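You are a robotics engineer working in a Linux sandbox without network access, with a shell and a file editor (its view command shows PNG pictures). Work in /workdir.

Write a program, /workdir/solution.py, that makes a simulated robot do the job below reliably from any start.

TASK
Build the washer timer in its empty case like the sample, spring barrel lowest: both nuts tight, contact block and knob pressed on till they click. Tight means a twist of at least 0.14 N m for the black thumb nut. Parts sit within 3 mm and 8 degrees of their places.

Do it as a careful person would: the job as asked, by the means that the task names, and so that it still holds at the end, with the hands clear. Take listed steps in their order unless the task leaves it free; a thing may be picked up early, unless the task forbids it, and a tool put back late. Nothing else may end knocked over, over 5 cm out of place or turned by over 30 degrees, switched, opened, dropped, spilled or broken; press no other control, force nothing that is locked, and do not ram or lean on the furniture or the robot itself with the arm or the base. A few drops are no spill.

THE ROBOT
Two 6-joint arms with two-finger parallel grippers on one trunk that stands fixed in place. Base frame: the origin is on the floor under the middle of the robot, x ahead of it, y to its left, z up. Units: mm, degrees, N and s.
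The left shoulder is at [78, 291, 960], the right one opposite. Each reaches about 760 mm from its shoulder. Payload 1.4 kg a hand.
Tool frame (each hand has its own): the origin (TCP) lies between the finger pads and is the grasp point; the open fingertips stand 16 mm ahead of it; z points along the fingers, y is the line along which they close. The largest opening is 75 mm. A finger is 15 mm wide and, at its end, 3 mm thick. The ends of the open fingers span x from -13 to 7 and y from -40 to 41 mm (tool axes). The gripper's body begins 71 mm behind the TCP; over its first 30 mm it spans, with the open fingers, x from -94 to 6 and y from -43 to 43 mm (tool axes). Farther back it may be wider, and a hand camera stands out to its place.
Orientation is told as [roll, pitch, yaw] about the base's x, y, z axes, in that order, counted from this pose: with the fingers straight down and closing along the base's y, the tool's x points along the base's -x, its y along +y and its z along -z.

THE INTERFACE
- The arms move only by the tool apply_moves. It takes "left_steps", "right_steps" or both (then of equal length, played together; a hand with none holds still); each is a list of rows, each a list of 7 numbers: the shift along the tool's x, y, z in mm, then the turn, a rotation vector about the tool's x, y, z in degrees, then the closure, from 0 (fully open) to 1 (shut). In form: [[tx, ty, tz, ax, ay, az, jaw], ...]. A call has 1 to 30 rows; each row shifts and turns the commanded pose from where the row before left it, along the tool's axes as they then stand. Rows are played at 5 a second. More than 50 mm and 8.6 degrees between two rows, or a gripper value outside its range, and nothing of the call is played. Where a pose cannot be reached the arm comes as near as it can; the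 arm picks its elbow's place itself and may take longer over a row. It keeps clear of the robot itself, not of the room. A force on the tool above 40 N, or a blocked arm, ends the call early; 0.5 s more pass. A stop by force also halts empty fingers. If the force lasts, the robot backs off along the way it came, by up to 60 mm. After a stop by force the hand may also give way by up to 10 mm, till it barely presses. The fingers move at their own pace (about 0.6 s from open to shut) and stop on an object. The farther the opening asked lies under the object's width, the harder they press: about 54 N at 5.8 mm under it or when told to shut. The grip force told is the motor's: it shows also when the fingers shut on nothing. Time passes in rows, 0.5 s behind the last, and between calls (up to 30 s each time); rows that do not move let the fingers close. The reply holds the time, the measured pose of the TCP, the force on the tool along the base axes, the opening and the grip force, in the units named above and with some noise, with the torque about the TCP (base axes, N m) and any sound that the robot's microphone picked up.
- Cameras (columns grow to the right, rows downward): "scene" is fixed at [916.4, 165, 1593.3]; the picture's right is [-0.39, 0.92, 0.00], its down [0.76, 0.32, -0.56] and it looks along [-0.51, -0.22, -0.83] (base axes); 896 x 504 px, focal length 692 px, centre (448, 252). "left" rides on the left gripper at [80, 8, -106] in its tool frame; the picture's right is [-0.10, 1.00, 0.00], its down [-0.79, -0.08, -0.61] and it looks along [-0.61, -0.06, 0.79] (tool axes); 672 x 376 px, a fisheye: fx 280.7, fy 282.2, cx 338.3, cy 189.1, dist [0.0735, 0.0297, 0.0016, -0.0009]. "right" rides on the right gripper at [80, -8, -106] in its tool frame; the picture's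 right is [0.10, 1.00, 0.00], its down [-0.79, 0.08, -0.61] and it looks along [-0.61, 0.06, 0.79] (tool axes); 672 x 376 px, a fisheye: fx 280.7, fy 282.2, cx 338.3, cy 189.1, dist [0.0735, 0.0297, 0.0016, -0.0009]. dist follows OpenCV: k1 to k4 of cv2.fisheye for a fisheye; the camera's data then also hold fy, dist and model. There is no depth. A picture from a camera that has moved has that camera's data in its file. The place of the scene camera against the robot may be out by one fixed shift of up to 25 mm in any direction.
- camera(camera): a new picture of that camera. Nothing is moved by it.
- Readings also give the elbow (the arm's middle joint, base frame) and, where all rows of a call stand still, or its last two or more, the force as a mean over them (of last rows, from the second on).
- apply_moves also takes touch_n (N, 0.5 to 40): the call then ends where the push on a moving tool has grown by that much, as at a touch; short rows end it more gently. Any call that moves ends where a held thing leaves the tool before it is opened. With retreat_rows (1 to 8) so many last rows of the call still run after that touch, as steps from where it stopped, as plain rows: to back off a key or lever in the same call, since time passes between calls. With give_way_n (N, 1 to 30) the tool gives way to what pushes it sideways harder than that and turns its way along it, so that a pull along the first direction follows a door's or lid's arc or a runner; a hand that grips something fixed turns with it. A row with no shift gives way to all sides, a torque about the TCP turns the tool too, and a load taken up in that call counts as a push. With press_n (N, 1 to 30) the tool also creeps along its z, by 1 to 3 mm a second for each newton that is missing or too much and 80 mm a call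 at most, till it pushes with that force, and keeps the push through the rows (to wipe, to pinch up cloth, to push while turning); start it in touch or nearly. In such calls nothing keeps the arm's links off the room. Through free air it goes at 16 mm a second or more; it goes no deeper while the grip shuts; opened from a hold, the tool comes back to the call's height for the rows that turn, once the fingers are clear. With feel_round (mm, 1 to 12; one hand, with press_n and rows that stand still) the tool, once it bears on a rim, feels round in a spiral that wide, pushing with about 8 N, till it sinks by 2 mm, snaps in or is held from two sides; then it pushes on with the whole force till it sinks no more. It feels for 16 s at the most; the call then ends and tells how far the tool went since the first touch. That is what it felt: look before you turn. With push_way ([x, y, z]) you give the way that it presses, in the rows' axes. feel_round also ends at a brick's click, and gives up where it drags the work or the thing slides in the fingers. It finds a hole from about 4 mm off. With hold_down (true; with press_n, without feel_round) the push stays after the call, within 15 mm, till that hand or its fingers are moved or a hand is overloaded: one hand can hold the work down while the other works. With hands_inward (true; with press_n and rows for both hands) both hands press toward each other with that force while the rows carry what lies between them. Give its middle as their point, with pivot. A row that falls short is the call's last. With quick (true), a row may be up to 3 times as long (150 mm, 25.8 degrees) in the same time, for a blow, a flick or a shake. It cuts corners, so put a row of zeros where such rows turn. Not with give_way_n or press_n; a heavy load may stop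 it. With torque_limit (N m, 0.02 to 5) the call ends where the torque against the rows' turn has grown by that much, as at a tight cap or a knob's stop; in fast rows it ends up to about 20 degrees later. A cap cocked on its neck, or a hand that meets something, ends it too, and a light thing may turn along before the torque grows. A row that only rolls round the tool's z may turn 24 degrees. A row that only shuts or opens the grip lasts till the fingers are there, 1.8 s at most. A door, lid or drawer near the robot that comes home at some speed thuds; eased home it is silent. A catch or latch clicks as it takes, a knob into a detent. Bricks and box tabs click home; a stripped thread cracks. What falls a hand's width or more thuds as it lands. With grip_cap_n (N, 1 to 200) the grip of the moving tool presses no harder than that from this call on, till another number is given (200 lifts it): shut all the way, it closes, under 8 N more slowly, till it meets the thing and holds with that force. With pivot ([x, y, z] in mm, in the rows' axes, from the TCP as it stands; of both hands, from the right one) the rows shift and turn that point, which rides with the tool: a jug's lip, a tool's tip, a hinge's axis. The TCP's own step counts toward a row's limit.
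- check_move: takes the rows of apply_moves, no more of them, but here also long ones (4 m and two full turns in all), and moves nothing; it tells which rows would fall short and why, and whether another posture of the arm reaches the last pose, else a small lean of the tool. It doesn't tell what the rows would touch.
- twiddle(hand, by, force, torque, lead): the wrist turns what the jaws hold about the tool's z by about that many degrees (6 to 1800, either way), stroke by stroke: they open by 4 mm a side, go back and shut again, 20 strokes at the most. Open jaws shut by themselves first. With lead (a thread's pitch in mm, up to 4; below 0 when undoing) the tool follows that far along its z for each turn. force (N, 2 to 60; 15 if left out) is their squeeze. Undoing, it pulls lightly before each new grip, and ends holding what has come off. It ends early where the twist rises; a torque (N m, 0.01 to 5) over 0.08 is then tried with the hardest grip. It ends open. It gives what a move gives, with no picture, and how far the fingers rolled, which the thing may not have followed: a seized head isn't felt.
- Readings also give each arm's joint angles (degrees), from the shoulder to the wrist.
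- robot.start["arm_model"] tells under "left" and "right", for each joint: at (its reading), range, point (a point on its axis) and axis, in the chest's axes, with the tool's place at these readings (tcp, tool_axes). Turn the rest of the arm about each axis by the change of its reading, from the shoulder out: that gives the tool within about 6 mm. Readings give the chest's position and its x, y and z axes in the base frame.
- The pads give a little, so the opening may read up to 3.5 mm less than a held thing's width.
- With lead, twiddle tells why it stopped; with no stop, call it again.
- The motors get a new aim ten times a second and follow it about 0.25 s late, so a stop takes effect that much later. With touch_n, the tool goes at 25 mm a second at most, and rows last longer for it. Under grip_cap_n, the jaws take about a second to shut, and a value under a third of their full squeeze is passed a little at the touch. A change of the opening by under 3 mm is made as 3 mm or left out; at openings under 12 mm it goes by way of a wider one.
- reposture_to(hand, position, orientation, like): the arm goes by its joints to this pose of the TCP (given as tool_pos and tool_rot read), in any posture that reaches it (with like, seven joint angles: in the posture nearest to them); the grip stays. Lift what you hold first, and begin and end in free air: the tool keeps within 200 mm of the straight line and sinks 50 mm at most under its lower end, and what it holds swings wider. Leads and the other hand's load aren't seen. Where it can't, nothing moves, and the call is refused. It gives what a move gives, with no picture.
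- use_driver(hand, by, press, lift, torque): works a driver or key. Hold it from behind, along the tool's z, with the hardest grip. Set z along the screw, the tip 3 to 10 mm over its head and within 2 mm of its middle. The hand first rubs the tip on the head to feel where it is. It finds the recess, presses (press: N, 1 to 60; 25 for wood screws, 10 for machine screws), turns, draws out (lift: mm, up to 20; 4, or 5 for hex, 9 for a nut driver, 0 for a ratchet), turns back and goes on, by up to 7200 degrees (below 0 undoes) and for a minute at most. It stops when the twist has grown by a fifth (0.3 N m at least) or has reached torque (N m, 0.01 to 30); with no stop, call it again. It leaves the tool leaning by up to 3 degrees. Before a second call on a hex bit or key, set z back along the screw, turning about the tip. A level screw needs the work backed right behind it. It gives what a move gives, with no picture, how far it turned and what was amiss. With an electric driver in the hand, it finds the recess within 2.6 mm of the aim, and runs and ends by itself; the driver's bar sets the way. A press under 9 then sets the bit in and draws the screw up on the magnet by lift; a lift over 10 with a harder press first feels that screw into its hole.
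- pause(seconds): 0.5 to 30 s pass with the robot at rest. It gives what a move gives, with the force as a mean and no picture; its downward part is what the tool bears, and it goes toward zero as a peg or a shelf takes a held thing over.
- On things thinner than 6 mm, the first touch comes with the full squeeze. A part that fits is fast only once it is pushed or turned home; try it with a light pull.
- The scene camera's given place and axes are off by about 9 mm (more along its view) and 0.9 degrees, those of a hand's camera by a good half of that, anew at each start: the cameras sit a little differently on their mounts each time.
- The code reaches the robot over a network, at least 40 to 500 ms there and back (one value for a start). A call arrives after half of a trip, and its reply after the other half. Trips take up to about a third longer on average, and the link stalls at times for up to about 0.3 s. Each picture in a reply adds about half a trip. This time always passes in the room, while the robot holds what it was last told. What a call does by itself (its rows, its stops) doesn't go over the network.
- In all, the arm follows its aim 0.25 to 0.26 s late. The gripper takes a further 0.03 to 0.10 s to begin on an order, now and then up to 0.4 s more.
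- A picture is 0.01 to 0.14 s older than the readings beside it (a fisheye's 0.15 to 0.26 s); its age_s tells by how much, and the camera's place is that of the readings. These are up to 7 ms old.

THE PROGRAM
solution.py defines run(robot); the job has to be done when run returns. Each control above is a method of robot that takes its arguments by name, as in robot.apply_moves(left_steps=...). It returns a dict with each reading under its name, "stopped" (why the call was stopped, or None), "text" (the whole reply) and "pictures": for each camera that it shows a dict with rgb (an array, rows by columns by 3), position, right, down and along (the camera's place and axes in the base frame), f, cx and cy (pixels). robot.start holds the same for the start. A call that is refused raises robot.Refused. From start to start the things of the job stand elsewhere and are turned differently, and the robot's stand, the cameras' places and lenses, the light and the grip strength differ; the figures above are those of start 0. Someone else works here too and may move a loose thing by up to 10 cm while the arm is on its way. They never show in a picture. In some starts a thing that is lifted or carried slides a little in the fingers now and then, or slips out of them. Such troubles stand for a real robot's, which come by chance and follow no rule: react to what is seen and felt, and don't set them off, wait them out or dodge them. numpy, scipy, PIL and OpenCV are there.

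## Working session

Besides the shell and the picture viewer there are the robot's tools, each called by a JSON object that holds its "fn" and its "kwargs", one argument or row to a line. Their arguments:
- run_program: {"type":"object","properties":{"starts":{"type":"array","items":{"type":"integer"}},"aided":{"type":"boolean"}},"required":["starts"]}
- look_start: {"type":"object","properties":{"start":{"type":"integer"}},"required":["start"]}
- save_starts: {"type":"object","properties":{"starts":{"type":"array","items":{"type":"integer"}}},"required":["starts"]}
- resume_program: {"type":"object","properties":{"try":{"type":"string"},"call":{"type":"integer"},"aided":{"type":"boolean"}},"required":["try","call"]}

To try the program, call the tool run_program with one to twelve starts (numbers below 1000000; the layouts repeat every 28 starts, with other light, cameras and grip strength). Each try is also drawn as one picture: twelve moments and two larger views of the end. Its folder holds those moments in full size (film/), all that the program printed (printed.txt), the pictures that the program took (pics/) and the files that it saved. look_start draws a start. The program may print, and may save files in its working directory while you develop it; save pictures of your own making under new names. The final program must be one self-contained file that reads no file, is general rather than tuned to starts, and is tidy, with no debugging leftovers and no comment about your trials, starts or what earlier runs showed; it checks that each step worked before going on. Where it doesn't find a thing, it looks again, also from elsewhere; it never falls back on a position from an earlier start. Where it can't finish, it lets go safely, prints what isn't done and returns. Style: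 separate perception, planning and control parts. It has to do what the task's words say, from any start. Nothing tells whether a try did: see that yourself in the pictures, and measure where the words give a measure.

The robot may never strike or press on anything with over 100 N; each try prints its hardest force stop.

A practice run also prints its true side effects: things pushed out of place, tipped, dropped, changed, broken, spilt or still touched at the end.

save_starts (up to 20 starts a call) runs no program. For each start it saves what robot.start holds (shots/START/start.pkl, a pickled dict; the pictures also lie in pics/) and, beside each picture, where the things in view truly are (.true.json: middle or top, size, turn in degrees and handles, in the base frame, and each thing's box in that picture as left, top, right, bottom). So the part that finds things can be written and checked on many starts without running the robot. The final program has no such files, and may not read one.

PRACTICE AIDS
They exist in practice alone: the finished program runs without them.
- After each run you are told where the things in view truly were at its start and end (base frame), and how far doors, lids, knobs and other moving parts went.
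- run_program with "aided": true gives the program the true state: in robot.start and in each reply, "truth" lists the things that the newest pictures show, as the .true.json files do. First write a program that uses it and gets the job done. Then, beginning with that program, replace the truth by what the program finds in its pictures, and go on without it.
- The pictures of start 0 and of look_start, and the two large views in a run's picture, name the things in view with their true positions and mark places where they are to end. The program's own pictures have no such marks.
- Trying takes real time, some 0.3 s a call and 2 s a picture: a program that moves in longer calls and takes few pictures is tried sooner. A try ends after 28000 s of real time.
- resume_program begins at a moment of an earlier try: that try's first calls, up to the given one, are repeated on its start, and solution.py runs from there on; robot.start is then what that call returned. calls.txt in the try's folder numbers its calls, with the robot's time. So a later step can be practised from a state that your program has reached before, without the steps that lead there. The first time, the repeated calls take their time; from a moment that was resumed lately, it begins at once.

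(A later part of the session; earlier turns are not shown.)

```bash
cd /workdir && cat src/70_job.py
```

```text
# ======================================================================================
# The job
# ======================================================================================

class Job:
    """Decides what is done next, and by which hand."""
    LOOKOUTS = np.array([(40, 0, 0), (-50, 110, 0), (-50, 230, 0), (-50, 350, 0), (-100, 0, 0), (-70, -100, 0),
                         PLATE_AT])
    VANTAGES = ((230, 0), (200, 35), (280, -35))    # distance, and swing off the line from the shoulder

    def __init__(self, robot):
        self.robot, self.world = robot, World()
        self.hands = {side: Hand(robot, side, self.world) for side in ("left", "right")}
        self.surveys = 0

    # -- the hands

    def models(self):
        return {side: hand.arm.model for side, hand in self.hands.items()}

    def park(self, but=None):
        for hand in self.hands.values():
            if hand is not but:
                hand.park()

    def ready(self, side):
        """The hand of that side, calibrated, with the other one out of its way."""
        hand = self.hands[side]
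        self.park(but=hand)
        if not hand.calibrated:
            hand.calibrate()
        return hand

    def nearest_side(self, point):
        return min(self.hands, key=lambda side: length(self.models()[side].shoulder_at - point))

    def persist(self, attempts, step, *arguments):
        """Repeats a step until it tells that it is through."""
        for _ in range(attempts):
            try:
                for hand in self.hands.values():
                    if hand.part is not None:
                        hand.release()
                if step(*arguments):
                    return True
            except Trouble as trouble:
                print(trouble)
                if isinstance(trouble, Gone):
                    break
        return False

    def wind_up(self):
        """Leaves the hands empty and clear of the work."""
        for hand in self.hands.values():
            for step in [hand.release, hand.set_down_here] * (hand.part is not None) + [hand.park] * 2:
                try:
                    step()
                except Trouble as trouble:
                    print(trouble)

    # -- finding things

    def overviews(self):
        """Pictures of the whole table: the scene camera's, then those of the hands."""
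        self.park()
        yield Picture(self.robot.camera(camera="scene")["pictures"]["scene"])
        for hand in self.hands.values():
            self.park(but=hand)
            yield hand.overview()

    def find_case(self):
        """Finds the case and tells the arms where they stand."""
        for picture in self.overviews():
            base = find_case(picture)
            picture.pose = base @ picture.told
            to_camera = adjoint(inverse(picture.pose))
            fit = search_camera(picture, to_camera @ spread((4, 4, 20), (1, 1, 1.5)) @ to_camera.T, FURNITURE)
            if fit.support > 0.45:
                self.world.base = base
                for hand in self.hands.values():
                    hand.arm.model = ArmModel(hand.arm.chain, base)
                return True
        return False

    def survey(self, wanted):
        """Looks the whole workplace over with the hands' cameras, each time from other places."""
        pictures, (distance, swing) = [], self.VANTAGES[self.surveys % len(self.VANTAGES)]
        self.surveys += 1
        for target in sorted(self.LOOKOUTS, key=self.nearest_side):
            hand = self.ready(self.nearest_side(target))
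            hand.arm.choose_opening(FULL_OPENING)
            try:
                hand.go_to_view(target, distance, 65, swing)
            except Trouble as trouble:
                print(trouble)
            pictures.append(hand.look())
        self.world.survey(pictures, wanted)
        note("survey", *(f"{p.name[:5]}" + ("?" if p.pose is None else f"{p.pose[:3, 3].round()}{p.score:.2f}") for p in self.world.parts if not p.mounted))  #DBG
        return wanted.pose is not None

    def search(self, part):
        """Looks for a part all over the workplace, and on its seat, where it may have fallen."""
        for _ in range(2):
            for _, swing in self.VANTAGES:
                if not self.survey(part):
                    hand = self.ready(self.nearest_side(part.seat[:3, 3]))
                    hand.go_to_view(part.seat[:3, 3], 160, 45, swing)
                    self.take_height(hand, part, hand.height_of(part))
                if part.pose is not None:
                    return
            self.world.false_leads.clear()
        raise Gone(f"the {part.name} is nowhere to be seen")

    @staticmethod
    def take_height(hand, part, height):
        """Notes whether a part that is seen so high over its seat sits there, or else where it is."""
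        part.pose = raised(part.seat, max(height, 0)) if np.isfinite(height) else None
        part.mounted = height < {"": 2.2, "click": 2.2 if hand.arm.clicked else -np.inf, "thread": 7}[part.fastening]

    def check_seat(self, hand, part):
        """Looks if a part sits where it belongs, if need be from a second place."""
        self.take_height(hand, part, hand.height_of(part))
        if not part.mounted:
            hand.go_to_view(part.seat[:3, 3], 160, 45)
            self.take_height(hand, part, hand.height_of(part))

    # -- moving the parts

    def plan(self, part, failed, later=None):
        """The next move for a part, planned for calibrated arms."""
        while True:
            move = plan_move(part, self.models(), Relief(self.world.bodies(part), part), failed, later)
            fresh = [side for side in ([move.side] if move else self.hands) if not self.hands[side].calibrated]
            if fresh:
                self.ready(fresh[0])
            elif move:
                return move
            else:
                self.ready(self.nearest_side(part.pose[:3, 3])).inspect(part, part.pose)
                raise Trouble(f"no hand can take the {part.name}")

    def make_move(self, part, move, failed):
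        """Carries out a pull or a transfer; one that goes wrong is added to the failed ones."""
        hand, at_seat = self.ready(move.side), False
        if isinstance(move, Pull): note(f"== {part.name} PULL {move.side} {move.cost:.0f}", part.pose[:3, 3], desc(move.hook), move.way)  #DBG
        else: note(f"== {part.name} {move.side} {move.cost:.0f}", move.start[:3, 3], desc(move.start @ move.grip), move.end[:3, 3], desc(move.end @ move.grip), move.room)  #DBG
        try:
            if isinstance(move, Pull):
                failed.append(move)
                hand.pull(part, move)
            elif move.final:
                hand.take(part, move)
                hand.bring_over(move.end)
                at_seat = True
                hand.build_in(move.end)
            else:
                hand.take(part, move)
                hand.put_down(move.end)
        except Trouble as trouble:
            print(trouble)
            at_seat &= not hand.holds()
            if isinstance(trouble, Lost):
                part.pose = None
            elif not isinstance(trouble, Moved) and isinstance(move, Transfer):
                failed.append(move)
            hand.release()
        if at_seat:
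            self.check_seat(hand, part)

    def move_clear(self, part, failed):
        """Moves a loose part that the parts before it would hem in; tells whether it is clear."""
        if part.pose is None:
            self.search(part)
        later = Relief(self.world.bodies_before(part), part)
        if part.mounted or not is_hemmed_in(part, self.models(), later):
            return True
        self.make_move(part, self.plan(part, failed, later), failed)
        return False

    def tighten(self, nut):
        strokes = plan_strokes(nut, self.models(), Relief(self.world.bodies(nut), nut))
        if strokes is None:
            raise Trouble("no hand can turn the thumb nut")
        hand = self.ready(strokes.side)
        note("strokes", strokes.side, desc(strokes.grip), strokes.first, strokes.last)  #DBG
        try:
            hand.screw_down(nut, strokes)
        except Trouble:
            hand.release()
            self.check_seat(hand, nut)
            raise
        nut.pose = nut.seat

    def advance(self, part, failed):
        """Takes a part one move further; tells whether it is built in for good."""
        if part.pose is None:
            self.search(part)
        if not part.mounted:
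            self.make_move(part, self.plan(part, failed), failed)
        if part.mounted and part.fastening == "thread":
            self.tighten(part)
        return part.mounted

    def build(self):
        if self.world.base is None and not self.persist(2, self.find_case):
            return
        for number, part in enumerate(self.world.parts):
            if ONLY == ['survey']: return self.survey(part)  #DBG
            if part.done or ONLY and not any(name in part.name for name in ONLY): continue  #DBG
            checkpoint(self, part.name)  #DBG
            if part.kind == "plate":
                self.persist(1, self.survey, part)
                for waiting in self.world.parts[number + 1:]:
                    self.persist(7, self.move_clear, waiting, [])
            part.done = self.persist(14, self.advance, part, [])
            if not part.done:
                return


def run(robot):
    job = Job(robot)
    job.build()
    job.wind_up()
    undone = [part.name for part in job.world.parts if not part.done]
    print("not done: " + ", ".join(undone) if undone else "the timer is built")
```

```bash
cd /workdir && cat src/60_hand.py
```

```text
# ======================================================================================
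# Control: what a hand can do with the parts
# ======================================================================================

class Lost(Trouble):
    """A part is not where it was thought to be."""


class Gone(Trouble):
    """A part cannot be found."""


class Moved(Trouble):
    """A part was found somewhere else."""


def squared(held, solid):
    """How a part lies in the hand once the pads have shut on it."""
    across = held[:3, np.abs(held[1, :3]).argmax()]
    axes = Rotation.align_vectors((0, np.sign(across[1]), 0), across)[0].as_matrix()
    held = frame(axes, FINGERTIP - axes @ FINGERTIP) @ held
    return shifted(held, (0, -moved(held, solid.middle)[1], 0))


class Hand:
    """An arm that looks at the parts, takes them and builds them in."""
    PARKED = np.array([-55.0, -5, 95, 70, 90, 0])
    PECKS = ((0, 0), (0, 0), (-1.5, 0), (1.5, 0), (0, 0), (-3, 0), (3, 0), (0, 1.4), (0, -1.4), (0, 0),
             (1.6, 1.6), (-1.6, -1.6), (1.6, -1.6), (-1.6, 1.6))      # along and across the camera's view
    HARD_TWIST = 0.16   # N m beyond the friction of the joints

    def __init__(self, robot, side, world):
        self.arm, self.world = Arm(robot, side), world
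        self.calibrated = False
        self.part = None
        self.held = None        # the part in the tool frame
        self.width = 0.0        # of the part, between the fingers
        self.origin = None      # the pose in which the part was taken

    # -- getting about

    def outline(self):
        """Points over the hand and what it holds, in the tool frame."""
        points = hand_points(max(self.arm.opening, FULL_OPENING * (1 - self.arm.closure)))
        return points if self.part is None else np.vstack([points, moved(self.held, self.part.solid.points[::3])])

    def rise_needed(self):
        """A function that tells for tool poses how much higher the hand has to be to move sideways."""
        relief, points = Relief(self.world.bodies(self.part)), self.outline()
        return lambda tools: relief.rise(moved(tools, points))

    def rise(self, least=0.0):
        arm = self.arm
        height = max(self.rise_needed()(arm.tool), least)
        out = way_out(arm.model, moved(arm.tool, self.outline()))
        if length(out) > 3:
            goal = shifted(raised(arm.tool, height), out)
            arm.lift(min(height, 15))
            arm.glide(goal)
        elif height > 3:
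            arm.lift(height)

    def travel(self, goal, least=0.0):
        """Goes to a clear place over a goal, at least so much higher."""
        self.rise()
        rise = self.rise_needed()
        clear = shifted(goal, way_out(self.arm.model, moved(goal, self.outline())))
        self.arm.swing(self.arm.model.joints_for(raised(clear, max(rise(goal), rise(clear), least))), rise)

    def park(self):
        """Gets out of the other arm's way."""
        if np.abs(self.arm.joints - self.PARKED).max() > 5:
            if self.arm.model is None:
                self.arm.swing(self.PARKED)
            else:
                self.rise()
                self.arm.swing(self.PARKED, self.rise_needed())
        self.arm.aim = None     # a stop of the other arm resets the commanded pose of this one, too

    # -- looking

    def fit_view(self, picture, wide):
        """Fits a picture's pose to the case; also tells how surprising the result is."""
        arm, others = self.arm, self.world.loose_bodies()
        arm.pose_picture(picture)
        doubt = arm.camera_doubt(picture.joints)
        fit = Fit(picture.pose) if wide else fit_camera(picture, doubt, others, (8, 5, 3, 2, 1.5))
        if wide or fit.count > 200 and fit.support < 0.4:
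            fit = search_camera(picture, doubt * (1 if wide else 4), others)
        step = step_of(inverse(picture.pose) @ fit.pose)
        return fit, step @ np.linalg.solve(doubt + np.linalg.inv(fit.information + 1e-6 * np.eye(6)), step)

    def look(self, wide=False):
        """Takes a picture and learns from it where the hand is, if it shows the case clearly."""
        arm = self.arm
        if self.part is not None:
            self.part.pose = arm.tool @ self.held
        for _ in range(2):
            picture = arm.snap()
            fit, surprise = self.fit_view(picture, wide)
            if surprise < 60:
                break
            note(f"     cam surprised {fit.support:.2f}/{fit.count} s{surprise:.0f}")  #DBG
        before = arm.miss(HERE)  #DBG
        found = fit.support * fit.count
        if fit.support > 0.4 and found > 25 and (surprise < 12 + found / 5 or found > 300):
            arm.learn(picture, fit, jolt=max(surprise - 15, 0) / 50)
            picture.fit = fit
        note(f"     cam {'rejected ' * (picture.fit is None)}{fit.support:.2f}/{fit.count} s{surprise:.0f}", before - arm.miss(HERE))  #DBG
        return picture

    def go_to_view(self, target, distance, elevation, swing=0.0):
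        view = plan_view(self.arm.model, self.arm.mount, self.world.bodies(), target, distance, elevation, swing)
        if view is None:
            raise Trouble(f"the {self.arm.side} hand finds no place to look from")
        self.travel(view)

    def overview(self):
        """A picture of the table from the posture in which the arm began."""
        self.arm.choose_opening(FULL_OPENING)
        self.arm.swing(self.arm.chain.at)
        picture = self.arm.snap()
        picture.hide_hand(self.arm.mount, picture.opening)
        return picture

    def calibrate(self):
        """Learns the errors of the arm and of its camera's mount from three views of the case."""
        arm, pictures = self.arm, []
        arm.choose_opening(FULL_OPENING)
        for view in ((300, 62, 0), (260, 56, -35), (230, 48, 35)):
            self.go_to_view(np.array([0, -20, FLOOR]), *view)
            pictures.append(self.look(wide=True))
        mount = fit_mount(pictures, arm.told_mount)
        note("mount", step_of(inverse(arm.told_mount) @ mount.pose), mount.support)  #DBG
        pictures = [picture for picture in pictures if picture.fit is not None]
        if not pictures or mount.support < 0.25:
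            raise Trouble(f"the {arm.side} camera does not show the case and the fingers")
        arm.mount, arm.model = mount.pose, ArmModel(arm.chain, arm.model.stand)
        for picture in pictures:
            arm.learn(picture, picture.fit)
        self.world.base, self.calibrated = arm.model.base(), True

    def sight(self, picture, part, expected):
        """The pose of a part that should lie about where it is expected."""
        score, pose = sight_again(picture, part, expected, self.world.bodies(part))
        if score < 0.7 * LEAST_SCORE:
            self.world.false_leads.append((part.name, moved(expected, part.solid.middle)))
            part.pose = None
            raise Lost(f"the {part.name} is not where it was seen")
        part.pose = self.measure(picture, part, pose).pose
        resting = settled(part, part.pose)
        step = step_of(inverse(settled(part, expected)) @ resting)
        if length(step[:3]) > 12 or length(step[3:]) > 12:
            part.pose = resting
            raise Moved(f"the {part.name} lies elsewhere")
        return part.pose

    def measure(self, picture, part, pose):
        arm = self.arm
        sink = np.sqrt(arm.tool[2, :3] @ arm.model.doubt_at(arm.joints)[:3, :3] @ arm.tool[2, :3])
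        return fit_resting(picture, part, pose, sink, self.world.bodies(part))

    def look_again(self, part, pose):
        """Measures a part once more after a short move; one that is hidden or barely shows keeps its pose."""
        seen = inverse(self.arm.tool) @ pose
        picture, others = self.look(), self.world.bodies(part)
        share = share_seen(picture, part, pose, others)
        fit = self.measure(picture, part, self.arm.tool @ seen)
        if share > 0.4 and fit.support > (0.25 if share > 0.8 else 0.4):
            return fit.pose
        note(f"   unclear {share:.2f}")  #DBG
        score, found = sight_near(picture, part, settled(part, pose), others)
        if score > LEAST_SCORE and length((found - pose)[:2, 3]) > 5:
            part.pose = settled(part, found)
            raise Moved(f"the {part.name} has shifted")
        return pose

    def look_at_held(self):
        """Learns where the hand is and how the part lies in it, which may have slid."""
        self.check_hold()
        picture, part, tool = self.look(), self.part, self.arm.tool
        fit = fit_held(picture, part, tool, self.held, self.world.bodies(part))
        note(f"   held {fit.support:.2f}/{fit.count}", step_of(inverse(tool @ self.held) @ fit.pose))  #DBG
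        if fit.support > 0.2:
            self.held = inverse(tool) @ fit.pose

    # -- taking and putting down

    def holds(self):
        return self.part is not None and -5.5 < self.arm.opening - self.width < 3

    def check_hold(self):
        if not self.holds():
            raise Lost(f"the {self.part.name} is not between the fingers")

    def widest_opening(self, part, tool, least):
        """How far the fingers can open at a tool pose without coming near other things."""
        openings = np.minimum(least + np.arange(0, 21, 4), FULL_OPENING)
        cramp = Relief(self.world.bodies(part), part).cramp(moved(tool, hand_points(openings)))
        return openings[np.cumprod(cramp[1:] == 0).sum()]

    def reach_round(self, part, pose, grip):
        """Sets the open fingers down on both sides of a part; returns its pose."""
        arm, lead = self.arm, np.zeros(3)
        for attempt in range(4):
            overlap = moved(pose, part.corners)[:, 2].max() - moved(pose @ grip, FINGERTIP)[2]
            hover = np.clip(overlap + 4, 10, 22) + arm.slack()
            arm.glide(raised(pose @ grip, hover), pace=15)
            pose = self.look_again(part, pose)
            arm.dip(FINGERTIP, moved(pose @ grip, FINGERTIP) + lead + 4 * UP, 5 if part.hub else 4)
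            arm.settle(FINGERTIP, moved(pose @ grip, FINGERTIP)[2])
            pose = self.look_again(part, pose)
            ahead, aside, deep = arm.miss(pose @ grip) @ level_axes(arm.tool)
            note(f"  at grip: ahead {ahead:.1f} aside {aside:.1f} deep {deep:.1f} open {arm.opening:.0f}")  #DBG
            shallowest = np.clip(overlap - 2.7, 3, 3 + attempt)
            if abs(ahead) < (2.8 if part.round else 4) and abs(aside) < 5 and -shallowest < deep < 6:
                return pose
            lead += 0.6 * level_axes(arm.tool) @ np.clip((ahead, aside, 0), -5, 5)
            arm.lift(hover + 6)
        raise Trouble(f"the fingers do not get round the {part.name}")

    def inspect(self, part, expected):
        """The pose of a part, seen from a good place close by."""
        self.arm.choose_opening(FULL_OPENING)
        self.go_to_view(moved(expected, part.solid.middle), 160, 62)
        return self.sight(self.look(), part, expected)

    def approach(self, part, expected, tool, opening):
        """Sets the fingers down at a tool pose that is planned for the expected pose of a part; returns its pose."""
        self.arm.choose_opening(opening)
        self.travel(tool, least=50)
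        picture = self.look()
        if share_seen(picture, part, expected, self.world.bodies(part)) > 0.85:
            pose = self.sight(picture, part, expected)
        else:
            pose = self.inspect(part, expected)
            self.arm.choose_opening(opening)
            self.travel(tool, least=50)
            self.look()
        grip, relief = inverse(expected) @ tool, Relief(self.world.bodies(part), part)
        if length((pose - expected)[:2, 3]) > 4 and np.isinf(relief.cramp(moved(pose @ grip, hand_points(opening)))):
            part.pose = settled(part, pose)
            raise Moved(f"the {part.name} lies too near to other things for this grip")
        return self.reach_round(part, pose, grip)

    def take(self, part, transfer):
        arm, opening = self.arm, transfer.width + transfer.room
        tool = above_ground(transfer.start @ transfer.grip, hand_points(opening))
        opening = opening if part.hub else self.widest_opening(part, tool, opening)
        pose = self.approach(part, transfer.start, tool, opening)
        for force in (10, 200):     # a hard first touch can flip a small part
            arm.set_opening(0, grip_cap_n=force)
        self.held = squared(inverse(arm.tool) @ pose, part.solid)
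        self.part, self.width, self.origin = part, transfer.width, transfer.start
        note("  shut", arm.opening, arm.reply[arm.side + "_grasp_force"])  #DBG
        self.check_hold()
        self.rise(least=25)

    def pull(self, part, pull):
        arm, expected = self.arm, part.pose
        hook = above_ground(pull.hook, hand_points(pull.opening))
        start = self.approach(part, expected, hook, pull.opening)
        goal = shifted(hook, (start - expected)[:3, 3] * (1, 1, 0) + pull.way + HOOK_GAP * unit(pull.way))
        arm.glide(goal, pace=6, free=False)
        note("  pulled", arm.miss(goal))  #DBG
        part.pose = settled(part, shifted(start, pull.way))
        self.rise(least=50)
        part.pose = settled(part, self.inspect(part, part.pose))

    def let_go(self, pose):
        """Opens the fingers, leaves the part at a pose, and rises."""
        self.arm.set_opening(self.widest_opening(self.part, self.arm.tool, self.width + 9))
        self.part.pose, self.part = pose, None
        self.rise(least=45)

    def height_over(self, pose):
        return (self.arm.tool @ self.held)[2, 3] - pose[2, 3]

    def lower_to(self, pose):
        """Brings the held part down until it rests at a pose."""
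        goal = above_ground(pose @ inverse(self.held), hand_points(self.width))
        if self.height_over(pose) > 14:
            self.arm.glide(raised(goal, 8), free=False)
        self.arm.glide(raised(goal, -2), pace=5, free=False)
        self.arm.settle(FINGERTIP, moved(goal, FINGERTIP)[2] + 1)
        self.check_hold()
        note("  lowered", step_of(inverse(pose) @ self.arm.tool @ self.held))  #DBG

    def put_down(self, pose):
        self.travel(pose @ inverse(self.held), least=35)
        self.look_at_held()
        self.lower_to(pose)
        self.let_go(settled(self.part, raised(self.arm.tool @ self.held, -self.height_over(pose))))

    def release(self):
        """Puts back what the hand still holds, and gets clear of the things."""
        if self.part is not None:
            try:
                self.check_hold()
                self.put_down(self.origin)
            except Lost:
                self.let_go(None)
        self.rise(least=25)

    def set_down_here(self):
        """Lowers what the hand holds until it touches something, and lets it go."""
        if self.part is not None:
            self.arm.glide(raised(self.arm.tool, -self.height_over(HERE)), pace=5, free=False, touch_n=10)
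            self.let_go(None)

    # -- building in

    def bring_over(self, seat):
        self.travel(raised(seat, self.part.entry) @ inverse(self.held), least=25)
        self.look_at_held()

    def sinks_in(self, seat):
        """Tells whether the held part, dipped at its entry, goes on down."""
        arm, part, height = self.arm, self.part, self.height_over(seat)
        inside = part.entry - (4.5 if part.entry > 12 else 2.5)
        for _ in range(3):
            if arm.clicked or height < inside:
                break
            arm.deepen(3)
            before, height = height, self.height_over(seat)
            if height > before - 0.7:
                break
        self.check_hold()
        if part.fastening == "thread" and height < inside:      # a nut that is not on its stud would fall
            self.look_at_held()
            return self.height_over(seat) < inside + 0.5 and length((arm.tool @ self.held - seat)[:2, 3]) < 3.2
        return arm.clicked or height < inside

    def is_caught(self):
        """Lifts the held part off its entry; tells whether it stays there, as a nut that has taken its thread."""
        before = self.arm.tool
        self.arm.lift(14, free=False)
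        return self.part.fastening == "thread" and -self.arm.miss(before)[2] < 5

    def thread_on(self, seat):
        """Gets the held part onto its pin, stud or shaft, or into its pocket, by light dips."""
        arm, part, lead = self.arm, self.part, np.zeros(3)
        for peck in self.PECKS:
            arm.glide(raised(seat, part.entry + 4.5) @ inverse(self.held), pace=9)
            self.look_at_held()
            note("  hover", step_of(inverse(raised(seat, part.entry)) @ arm.tool @ self.held))  #DBG
            target = seat[:3, 3] + level_axes(arm.tool) @ (*peck, part.entry + 1)
            arm.dip(self.held[:3, 3], target + lead, 8, may_roll=part.round)
            lead += 0.4 * np.clip(target - (arm.tool @ self.held)[:3, 3], -3, 3) * (1, 1, 0)
            went_in = self.sinks_in(seat)
            note("  peck", step_of(inverse(raised(seat, part.entry)) @ arm.tool @ self.held), lead)  #DBG
            if went_in or self.is_caught():
                return
        raise Trouble(f"the {part.name} does not go on")

    def press(self, seat):
        """Pushes the held part down harder and harder until it clicks."""
        arm, point = self.arm, self.held[:3, 3]
        arm.take_command()
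        per_newton, rest = arm.load(point, -UP), arm.aim
        for force in np.arange(4.0, 25, 4):
            done = arm.play(rest + np.outer([force - 2, force, force], per_newton))
            note(f"  press {force}", step_of(inverse(seat) @ arm.tool @ self.held), arm.reply[arm.side + "_force"])  #DBG
            if arm.clicked or not done:
                break
        if done:
            arm.play(rest + np.outer(np.linspace(force, 0, 4)[1:], per_newton))
        note(f"  eased", step_of(inverse(seat) @ arm.tool @ self.held), arm.reply[arm.side + "_force"])  #DBG
        return arm.clicked

    def build_in(self, seat):
        part, self.arm.clicked = self.part, False
        self.thread_on(seat)
        if part.fastening == "click":
            if not self.press(seat):
                raise Trouble(f"the {part.name} does not click")
        elif not part.fastening:
            self.lower_to(seat)
        self.let_go(raised(seat, 4.6 * (part.fastening == "thread")))

    def height_of(self, part):
        """How far a part is seen to stand over its seat; inf if the picture does not tell."""
        picture, others = self.look(), self.world.bodies(part)
        doubt = spread((0.4, 0.4, 1.5), (1.5, 1.5, 0.3))
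        fits = [fit_part(picture, part, raised(part.seat, height), doubt, others, (4, 3, 2, 1.5))
                for height in np.arange(0, part.entry + 1, 2.5)]
        fit = max(fits, key=lambda fit: fit.support * fit.count ** 0.25)
        height, oblique = fit.pose[2, 3] - part.seat[2, 3], unit((picture.pose - fit.pose)[:3, 3])[2] < 0.95
        note(f"  check {fit.support:.2f}/{fit.count} height {height:.1f} lean {lean_of(fit.pose):.0f} ray {unit((picture.pose - fit.pose)[:3, 3])[2]:.2f}", *(f"{f.support:.1f}" for f in fits[:8]))  #DBG
        return height if oblique and fit.support > 0.38 and fit.count > 15 else np.inf

    def stroke(self, nut, strokes, angle):
        """Turns a nut by one stroke and goes back; tells the twist at its end, or None if the grip failed.

        A nut that stands fast can roll out of the fingers; that counts as an endless twist.
        """
        arm, width, axis = self.arm, nut.widths[0], inverse(strokes.grip)[:3, 3]
        arm.dip(axis, nut.seat[:3, 3] + 6 * UP, 6, may_roll=True)
        arm.settle(axis, nut.seat[2, 3])
        arm.set_opening(0)
        m0, w = moved(arm.tool, axis) - nut.seat[:3, 3], arm.opening  #DBG
        twist, arc = None, arm.model.joints_for(strokes.arc(strokes.first, strokes.first - angle))
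        if -5.5 < arm.opening - width < 3:
            if arm.follow(arc[1:], free=False, quick=True):
                twist = arm.reply[f"{arm.side}_wrist_torque"][2]
            elif "left the tool" in arm.reply["text"] and length(arm.miss(nut.seat @ strokes.grip, axis)[:2]) > 8:
                twist = np.inf
        note("  stroke", m0, w, moved(arm.tool, axis) - nut.seat[:3, 3], f"at {strokes.heading_of(arm.tool):.0f}", "M", arm.reply[arm.side + "_wrist_torque"], arm.reply[arm.side + "_grasp_force"], twist)  #DBG
        arm.set_opening(width + FINGER_ROOM)
        back = raised(strokes.arc(strokes.heading_of(arm.tool), strokes.first), 18)
        arm.follow(arm.model.joints_for(np.concatenate([raised(back[:1], -9), back])), quick=True)
        return twist

    def screw_down(self, nut, strokes):
        """Turns a nut until it lies on the plate and the fingers slip on it at their hardest grip."""
        arm, span = self.arm, strokes.first - strokes.last
        arm.choose_opening(nut.widths[0] + FINGER_ROOM)
        self.travel(strokes.tools(strokes.last))
        for heading in (strokes.last, strokes.last + span / 2):
            arm.swing(arm.model.joints_for(raised(strokes.tools(heading), 25)))
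            self.look()
        arm.follow(arm.model.joints_for(raised(strokes.arc(strokes.last + span / 2, strokes.first), 18)))
        free, hard, failed, turns, down_at = [], 0, 0, 0, np.inf
        for count in range(int(12 * 360 / span)):
            if hard > 2 or failed or count % 5 == 0:
                height = self.height_of(nut)
                down_at = min(down_at, turns) if height < (2 if hard else 1.1) else np.inf
                if turns >= down_at + (0 if hard > 2 else 2.5):
                    return self.rise(least=30)
            angle = min(span, 70) if hard else span
            twist = self.stroke(nut, strokes, angle)
            failed = failed + 1 if twist is None else 0
            if failed > 4:
                break
            if not failed:
                turns += angle / 360
                hard = hard + 1 if twist > (np.median(free) if len(free) > 3 else 0.1) + self.HARD_TWIST else 0
                free += [] if hard else [twist]
        raise Trouble("the thumb nut does not get tight")
```

```bash
cd /workdir && cat src/15_things.py
```

```text
# ======================================================================================
# What the things and the hand look like
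# ======================================================================================

COLOURS = {
    "unknown": (np.nan,) * 3, "steel": (np.nan,) * 3, "wood": (.68, .52, .35), "tray": (.30, .30, .31),
    "mat": (.40, .50, .40), "white": (.85, .85, .83), "yellow": (.80, .62, .12), "blue": (.20, .32, .62),
    "brass": (.85, .62, .18), "red": (.70, .22, .20), "black": (.17, .17, .17), "cream": (.80, .78, .68),
    "brown": (.58, .36, .27), "grey": (.58, .58, .58), "clear": (.60, .63, .62), "bore": (.04, .04, .04),
}
STUFFS = list(COLOURS)
PALETTE = np.array(list(COLOURS.values()))

FLOOR = 15.0
POST_TOP = 52.7
PLATE_TOP = 56.7
STUD_TOP = 66.0
SHAFT_TOP = 67.7
POSTS = ((0.0, -60.0), (0.0, 60.0))
SHAFT = (0.0, 22.0)
POCKET = (-35.0, 22.0)
PINS = {"white": (8.07, -36.5, 16.9), "yellow": (-5.47, -17.5, 21.9), "blue": (15.3, -3.0, 26.9)}
PIN_LENGTH = 15.6


def walls(x, y, half_x, half_y, thick, low, high):
    return [(x - half_x, x - half_x + thick, y - half_y, y + half_y, low, high, "tray"),
            (x + half_x - thick, x + half_x, y - half_y, y + half_y, low, high, "tray"),
            (x - half_x, x + half_x, y - half_y, y - half_y + thick, low, high, "tray"),
            (x - half_x, x + half_x, y + half_y - thick, y + half_y, low, high, "tray")]


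def housing(x, y):
    boxes = [(x - 55.5, x + 55.5, y - 79.1, y + 79.1, 0, 12, "wood"),
             (x - 47.85, x + 47.85, y - 68.9, y + 68.9, 12, FLOOR, "tray")]
    return boxes + walls(x, y, 47.85, 68.9, 2.6, 12, 19.6)


def case_solid():
    cylinders = [(*SHAFT, 3, FLOOR, SHAFT_TOP, "steel")]
    cylinders += [(x, y, 3.1, 12, 12.8, "steel") for x in (-50, 50) for y in (-74, 74)]
    for x, y in POSTS:
        cylinders += [(x, y, 5, FLOOR, POST_TOP, "tray"), (x, y, 2, POST_TOP, STUD_TOP, "steel")]
    for x, y, seat in PINS.values():
        cylinders += [(x, y, 3.9, FLOOR, seat, "tray"), (x, y, 1.2, seat, seat + PIN_LENGTH, "steel")]
    return Solid(housing(0, 0) + walls(*POCKET, 9, 17, 2.7, FLOOR, 20.8), cylinders)


HERE = np.eye(4)
CASE = case_solid()
SAMPLE_AT = (8.0, -197.6)
MAT_EDGES = np.array([(-166.7, 75.5), (-295.2, 289.7)])
TABLE = -3.0
BENCH = Solid([(*MAT_EDGES.ravel(), TABLE, 0, "mat")] + housing(*SAMPLE_AT))
SIGN = Solid([(54, 64, -238, -158, 64, 95, "unknown"), (56, 66, -202, -194, 0, 95, "unknown")])
PLATE_AT = (-106.1, -194.7, 10.0)
TRESTLE = Solid([(-24, 24, y - 3.5, y + 3.5, -10, 0, "wood") for y in (-40, 40)])
TRUNK = Solid([(-60, 180, -445, 445, 800, 850, "unknown")])     # in the robot's base frame; it may overhang the mat


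def ground_at(points):
    """The height of the mat or the table under points."""
    inside = (points[..., :2] > MAT_EDGES[:, 0]) & (points[..., :2] < MAT_EDGES[:, 1])
    return np.where(inside.all(-1), 0, TABLE)


# The rim of a finger's pad (x, z), from its tip backwards, and the finger's thickness along z.
PAD_RIM = np.array([(4.2, 15.6), (3.1, 15.2), (-0.1, 15), (-2.9, 14.4), (-7, 11), (-9.25, 9.5), (-12.3, 5.3),
                    (-16.1, 1.1), (-19.45, -2.9), (-22.8, -7), (-26.6, -10.6), (-30.5, -14.2)])
FINGER_BACK = 6.5
FINGER_THICKNESS = np.array([(13.6, 3.2), (9.8, 3.84), (5.3, 4.6), (0.6, 5.3), (-3, 6.1), (-6.8, 6.8),
                             (-10.8, 7.4), (-17.8, 9.9), (-24, 12.6), (-30.4, 14.9), (-35.2, 17.5),
                             (-53, 24.6)])
FINGERTIP = np.array([4.5, 0, 15.7])    # the lowest point of a leaning finger
CAMERA_AT = np.array([80.0, 0, -106])
FULL_OPENING = 75.0


def finger_lines(opening, side):
    """The far rim of a finger's pad and the near outer edge of the finger, in the tool frame."""
    rim = np.c_[PAD_RIM[:, 0], np.full(len(PAD_RIM), side * opening / 2), PAD_RIM[:, 1]]
    z, thickness = FINGER_THICKNESS.T
    return rim, np.c_[np.full(len(z), FINGER_BACK), side * (opening / 2 + thickness), z]


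def shut_hand():
    """Points over the fingers and, with some room to spare, over the gripper, its camera and the wrist.

    A fourth column tells to which side a point moves as the fingers open.
    """
    points = []
    for z in (15.7, 14.4, *np.arange(12, -30, -3), *np.arange(-32, -72, -6)):
        front = np.interp(-z, [*-PAD_RIM[:, 1], 72], [*PAD_RIM[:, 0], -85])
        back = FINGER_BACK if z < 14 else FINGERTIP[0] + FINGERTIP[2] - z
        thickness = np.interp(-z, -FINGER_THICKNESS[:, 0], FINGER_THICKNESS[:, 1])
        for x in np.linspace(front, back, int(min(2 + (back - front) / 4, 9))):
            points += [(x, side * out, z, side) for side in (-1, 1) for out in (0, thickness)]
    points += [(x, y, -68, 0) for x in np.linspace(-98, 10, 9) for y in np.linspace(-48, 48, 7)]
    ball = unit(np.array([(x, y, z) for x in (0, 1, 2) for y in (-2, -1, 0, 1, 2) for z in (-2, -1, 1, 2)]))
    for centre, radius in ((CAMERA_AT, 24), ((20, 0, -130), 35), ((-44, 0, -190), 55)):
        points += [(*point, 0) for point in centre + radius * ball]
    return np.array(points)


SHUT_HAND = shut_hand()


def hand_points(opening):
    return SHUT_HAND[:, :3] + np.asarray(opening)[..., None, None] * SHUT_HAND[:, 3:] * (0, 0.5, 0)


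# ======================================================================================
# The parts and the ways to hold them
# ======================================================================================

@dataclass(eq=False)
class Part:
    """A part of the timer. Its frame lies in the middle of its underside as it is built in."""
    name: str
    solid: Solid
    seat: np.ndarray        # its pose when built in
    entry: float            # how far over its seat it meets its pin, stud, shaft or pocket
    grips: np.ndarray       # tool poses in its frame
    widths: np.ndarray      # between the fingers, for each grip
    stances: list           # its poses at rest on level ground, the usual one first
    kind: str = "round"     # or "block" or "plate"
    fastening: str = ""     # "click" or "thread"
    hub: bool = False       # it is held by a hub over a wider disc
    teeth: float = 0.0      # their depth
    ripple: float = 0.0     # how far lobes, ribs or blurred teeth stand off the round rim
    pose: np.ndarray = None
    mounted: bool = False   # it sits on its pin, stud or shaft or in its pocket
    done: bool = False

    def __post_init__(self):
        self.widths = np.broadcast_to(self.widths, len(self.grips))
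        self.corners = np.vstack(self.solid.hulls())
        self.round = self.kind == "round"

    def is_toppled(self, pose):
        return self.round and lean_of(pose) > 45

    def has_heading(self, pose):
        """Tells whether a turn about the vertical would show."""
        return not self.round or abs(pose[2, 2]) < 0.9


def stack(bore, *discs):
    """A round solid from the radius of its bore and (radius, top, stuff) of its discs, the lowest first."""
    lows = [0] + [top for _, top, _ in discs]
    cylinders = [(0, 0, radius, low, top, stuff) for (radius, top, stuff), low in zip(discs, lows)]
    if bore:
        cylinders.append((0, 0, bore, lows[-1] - 0.1, lows[-1] + 0.02, "bore"))
    return Solid(cylinders=cylinders, spacing=1.5)


TILTS = np.r_[-40.0:41:5, 43, 46, 48, 50]
ALL_ROUND = upright(np.zeros(3), np.arange(0.0, 360, 10))
LYING = frame(turn((0, 90, 0)), (-15, 0, 6))        # the contact block with its strips up
LEANING = frame(turn((0, 12, 0)), (0, 0, 1.3))      # the same, about to tip onto its foot


def leaning(solid, lean):
    """The pose in which a solid leans by that much and touches the ground."""
    axes = turn((0, lean, 0))
    return frame(axes, -(solid.points @ axes[2]).min() * UP - axes @ solid.middle * (1, 1, 0))


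def grips_all_round(point, most):
    """Tool poses that close along y on a point, tilted by up to so much either way."""
    axes = np.concatenate([tool_axes(np.arange(-most, most + 1.0, 5), heading) for heading in (0.0, 180.0)])
    return frame(axes, point - axes @ (0.5, 0, 9.5))


def pinches(tip, tilts=TILTS):
    """Tool poses whose pads shut on the z axis with the fingertips at that height."""
    axes = tool_axes(tilts, 0.0)
    lower = np.maximum(((FINGERTIP[::2] - PAD_RIM[:6]) @ axes[:, 2, ::2].T).max(0), 0)
    return frame(axes, np.c_[0.11 * tilts - 4.4, 0 * tilts, tip + lower] - axes @ FINGERTIP)


def round_part(name, solid, leans, place, peg_top, width, tip, **more):
    stances = [leaning(solid, lean) for lean in (0, *leans)]
    return Part(name, solid, upright(place), peg_top - place[2], pinches(tip), width, stances, **more)


def gear(colour, radius):
    solid = stack(1.75, (radius, 4.1, colour), (6.33, 14.1, colour))
    pin, on_rim_and_hub = PINS[colour], 180 - np.degrees(np.arctan2(10, radius - 5.5))
    return round_part(f"{colour} gear", solid, (90, on_rim_and_hub, 180), pin, pin[2] + PIN_LENGTH, 13, 5.5,
                      hub=True, teeth=2.2, ripple=0.3)


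def contact_block():
    boxes = [(-5.95, 5.95, -13.9, 13.9, 0, 29.2, "brown")]
    for y in (-8, 0, 8):
        boxes += [(-6.3, -5.8, y - 2.16, y + 2.16, 11.8, 29.8, "brass"),
                  (-6.3, 6.3, y - 2.16, y + 2.16, 29.1, 29.8, "brass")]
    solid, by_sides = Solid(boxes, spacing=1.5), grips_all_round((-1.5, 0, 20), 135)
    by_ends = np.concatenate([inverse(LYING) @ upright((0, 0, 0), heading) @ pinches(3) for heading in (-90, 90)])
    widths = [28] * len(by_sides) + [30] * len(by_ends)
    return Part("contact block", solid, upright((*POCKET, FLOOR)), 5.8, np.concatenate([by_sides, by_ends]), widths,
                [LYING, HERE, leaning(solid, -90)], "block", "click")


def top_plate():
    holes = [(x, y, radius, 3.9, 4.02, "bore") for (x, y), radius in zip((*POSTS, SHAFT), (3.05, 3.05, 3.5))]
    solid = Solid([(-20, 20, -71, 71, 0, 4, "clear")], holes, spacing=1.5)
    grips = [upright((0, y, 0), heading + skew) @ pinches(-2.5) for heading in (-90, 90)
             for y, skew in ((-20, 0), (0, 0), (20, 0), (60, 0), (60, -15), (60, 15))]
    return Part("top plate", solid, upright((0, 0, POST_TOP)), SHAFT_TOP - POST_TOP, np.concatenate(grips), 40,
                [HERE], "plate")


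def timer_parts():
    """All parts in the order of building."""
    barrel = stack(4.15, (18.8, 10.7, "grey"), (6.85, 16.7, "grey"))
    brass = stack(3.75, (22.95, 3.9, "brass"), (7.5, 9.8, "brass"))
    cam = stack(3.75, (12, 7.8, "red"))
    nut = stack(3.25, (6.5, 3, "black"), (9.85, 12, "black"))
    knob = stack(0, (15.85, 16.7, "cream"), (14, 18.8, "cream"), (10.1, 19, "steel"))
    return [round_part("spring barrel", barrel, (90, 180), (*SHAFT, FLOOR), SHAFT_TOP, 14, 11, hub=True),
            gear("white", 14.05), gear("yellow", 17.05), gear("blue", 19),
            round_part("brass gear", brass, (90, 180), (*SHAFT, 31.8), SHAFT_TOP, 15, 4.1,
                       hub=True, teeth=2.2, ripple=0.2),
            round_part("switch cam", cam, (90,), (*SHAFT, 41.7), SHAFT_TOP, 25, 1.5, ripple=0.8),
            contact_block(), top_plate(),
            *(round_part("thumb nut", nut, (90, 180), (*post, PLATE_TOP), STUD_TOP, 20, 3, fastening="thread")
              for post in POSTS),
            round_part("knob", knob, (90, 180), (*SHAFT, PLATE_TOP + 2.1), SHAFT_TOP, 32, 8, fastening="click")]


SAMPLE_PARTS = [(part.solid, shifted(part.seat, (*SAMPLE_AT, 0))) for part in timer_parts()]
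FURNITURE = [(SIGN, HERE), (TRESTLE, upright(PLATE_AT)), *SAMPLE_PARTS]
HOUSINGS = [(CASE, HERE), (BENCH, HERE)]
```

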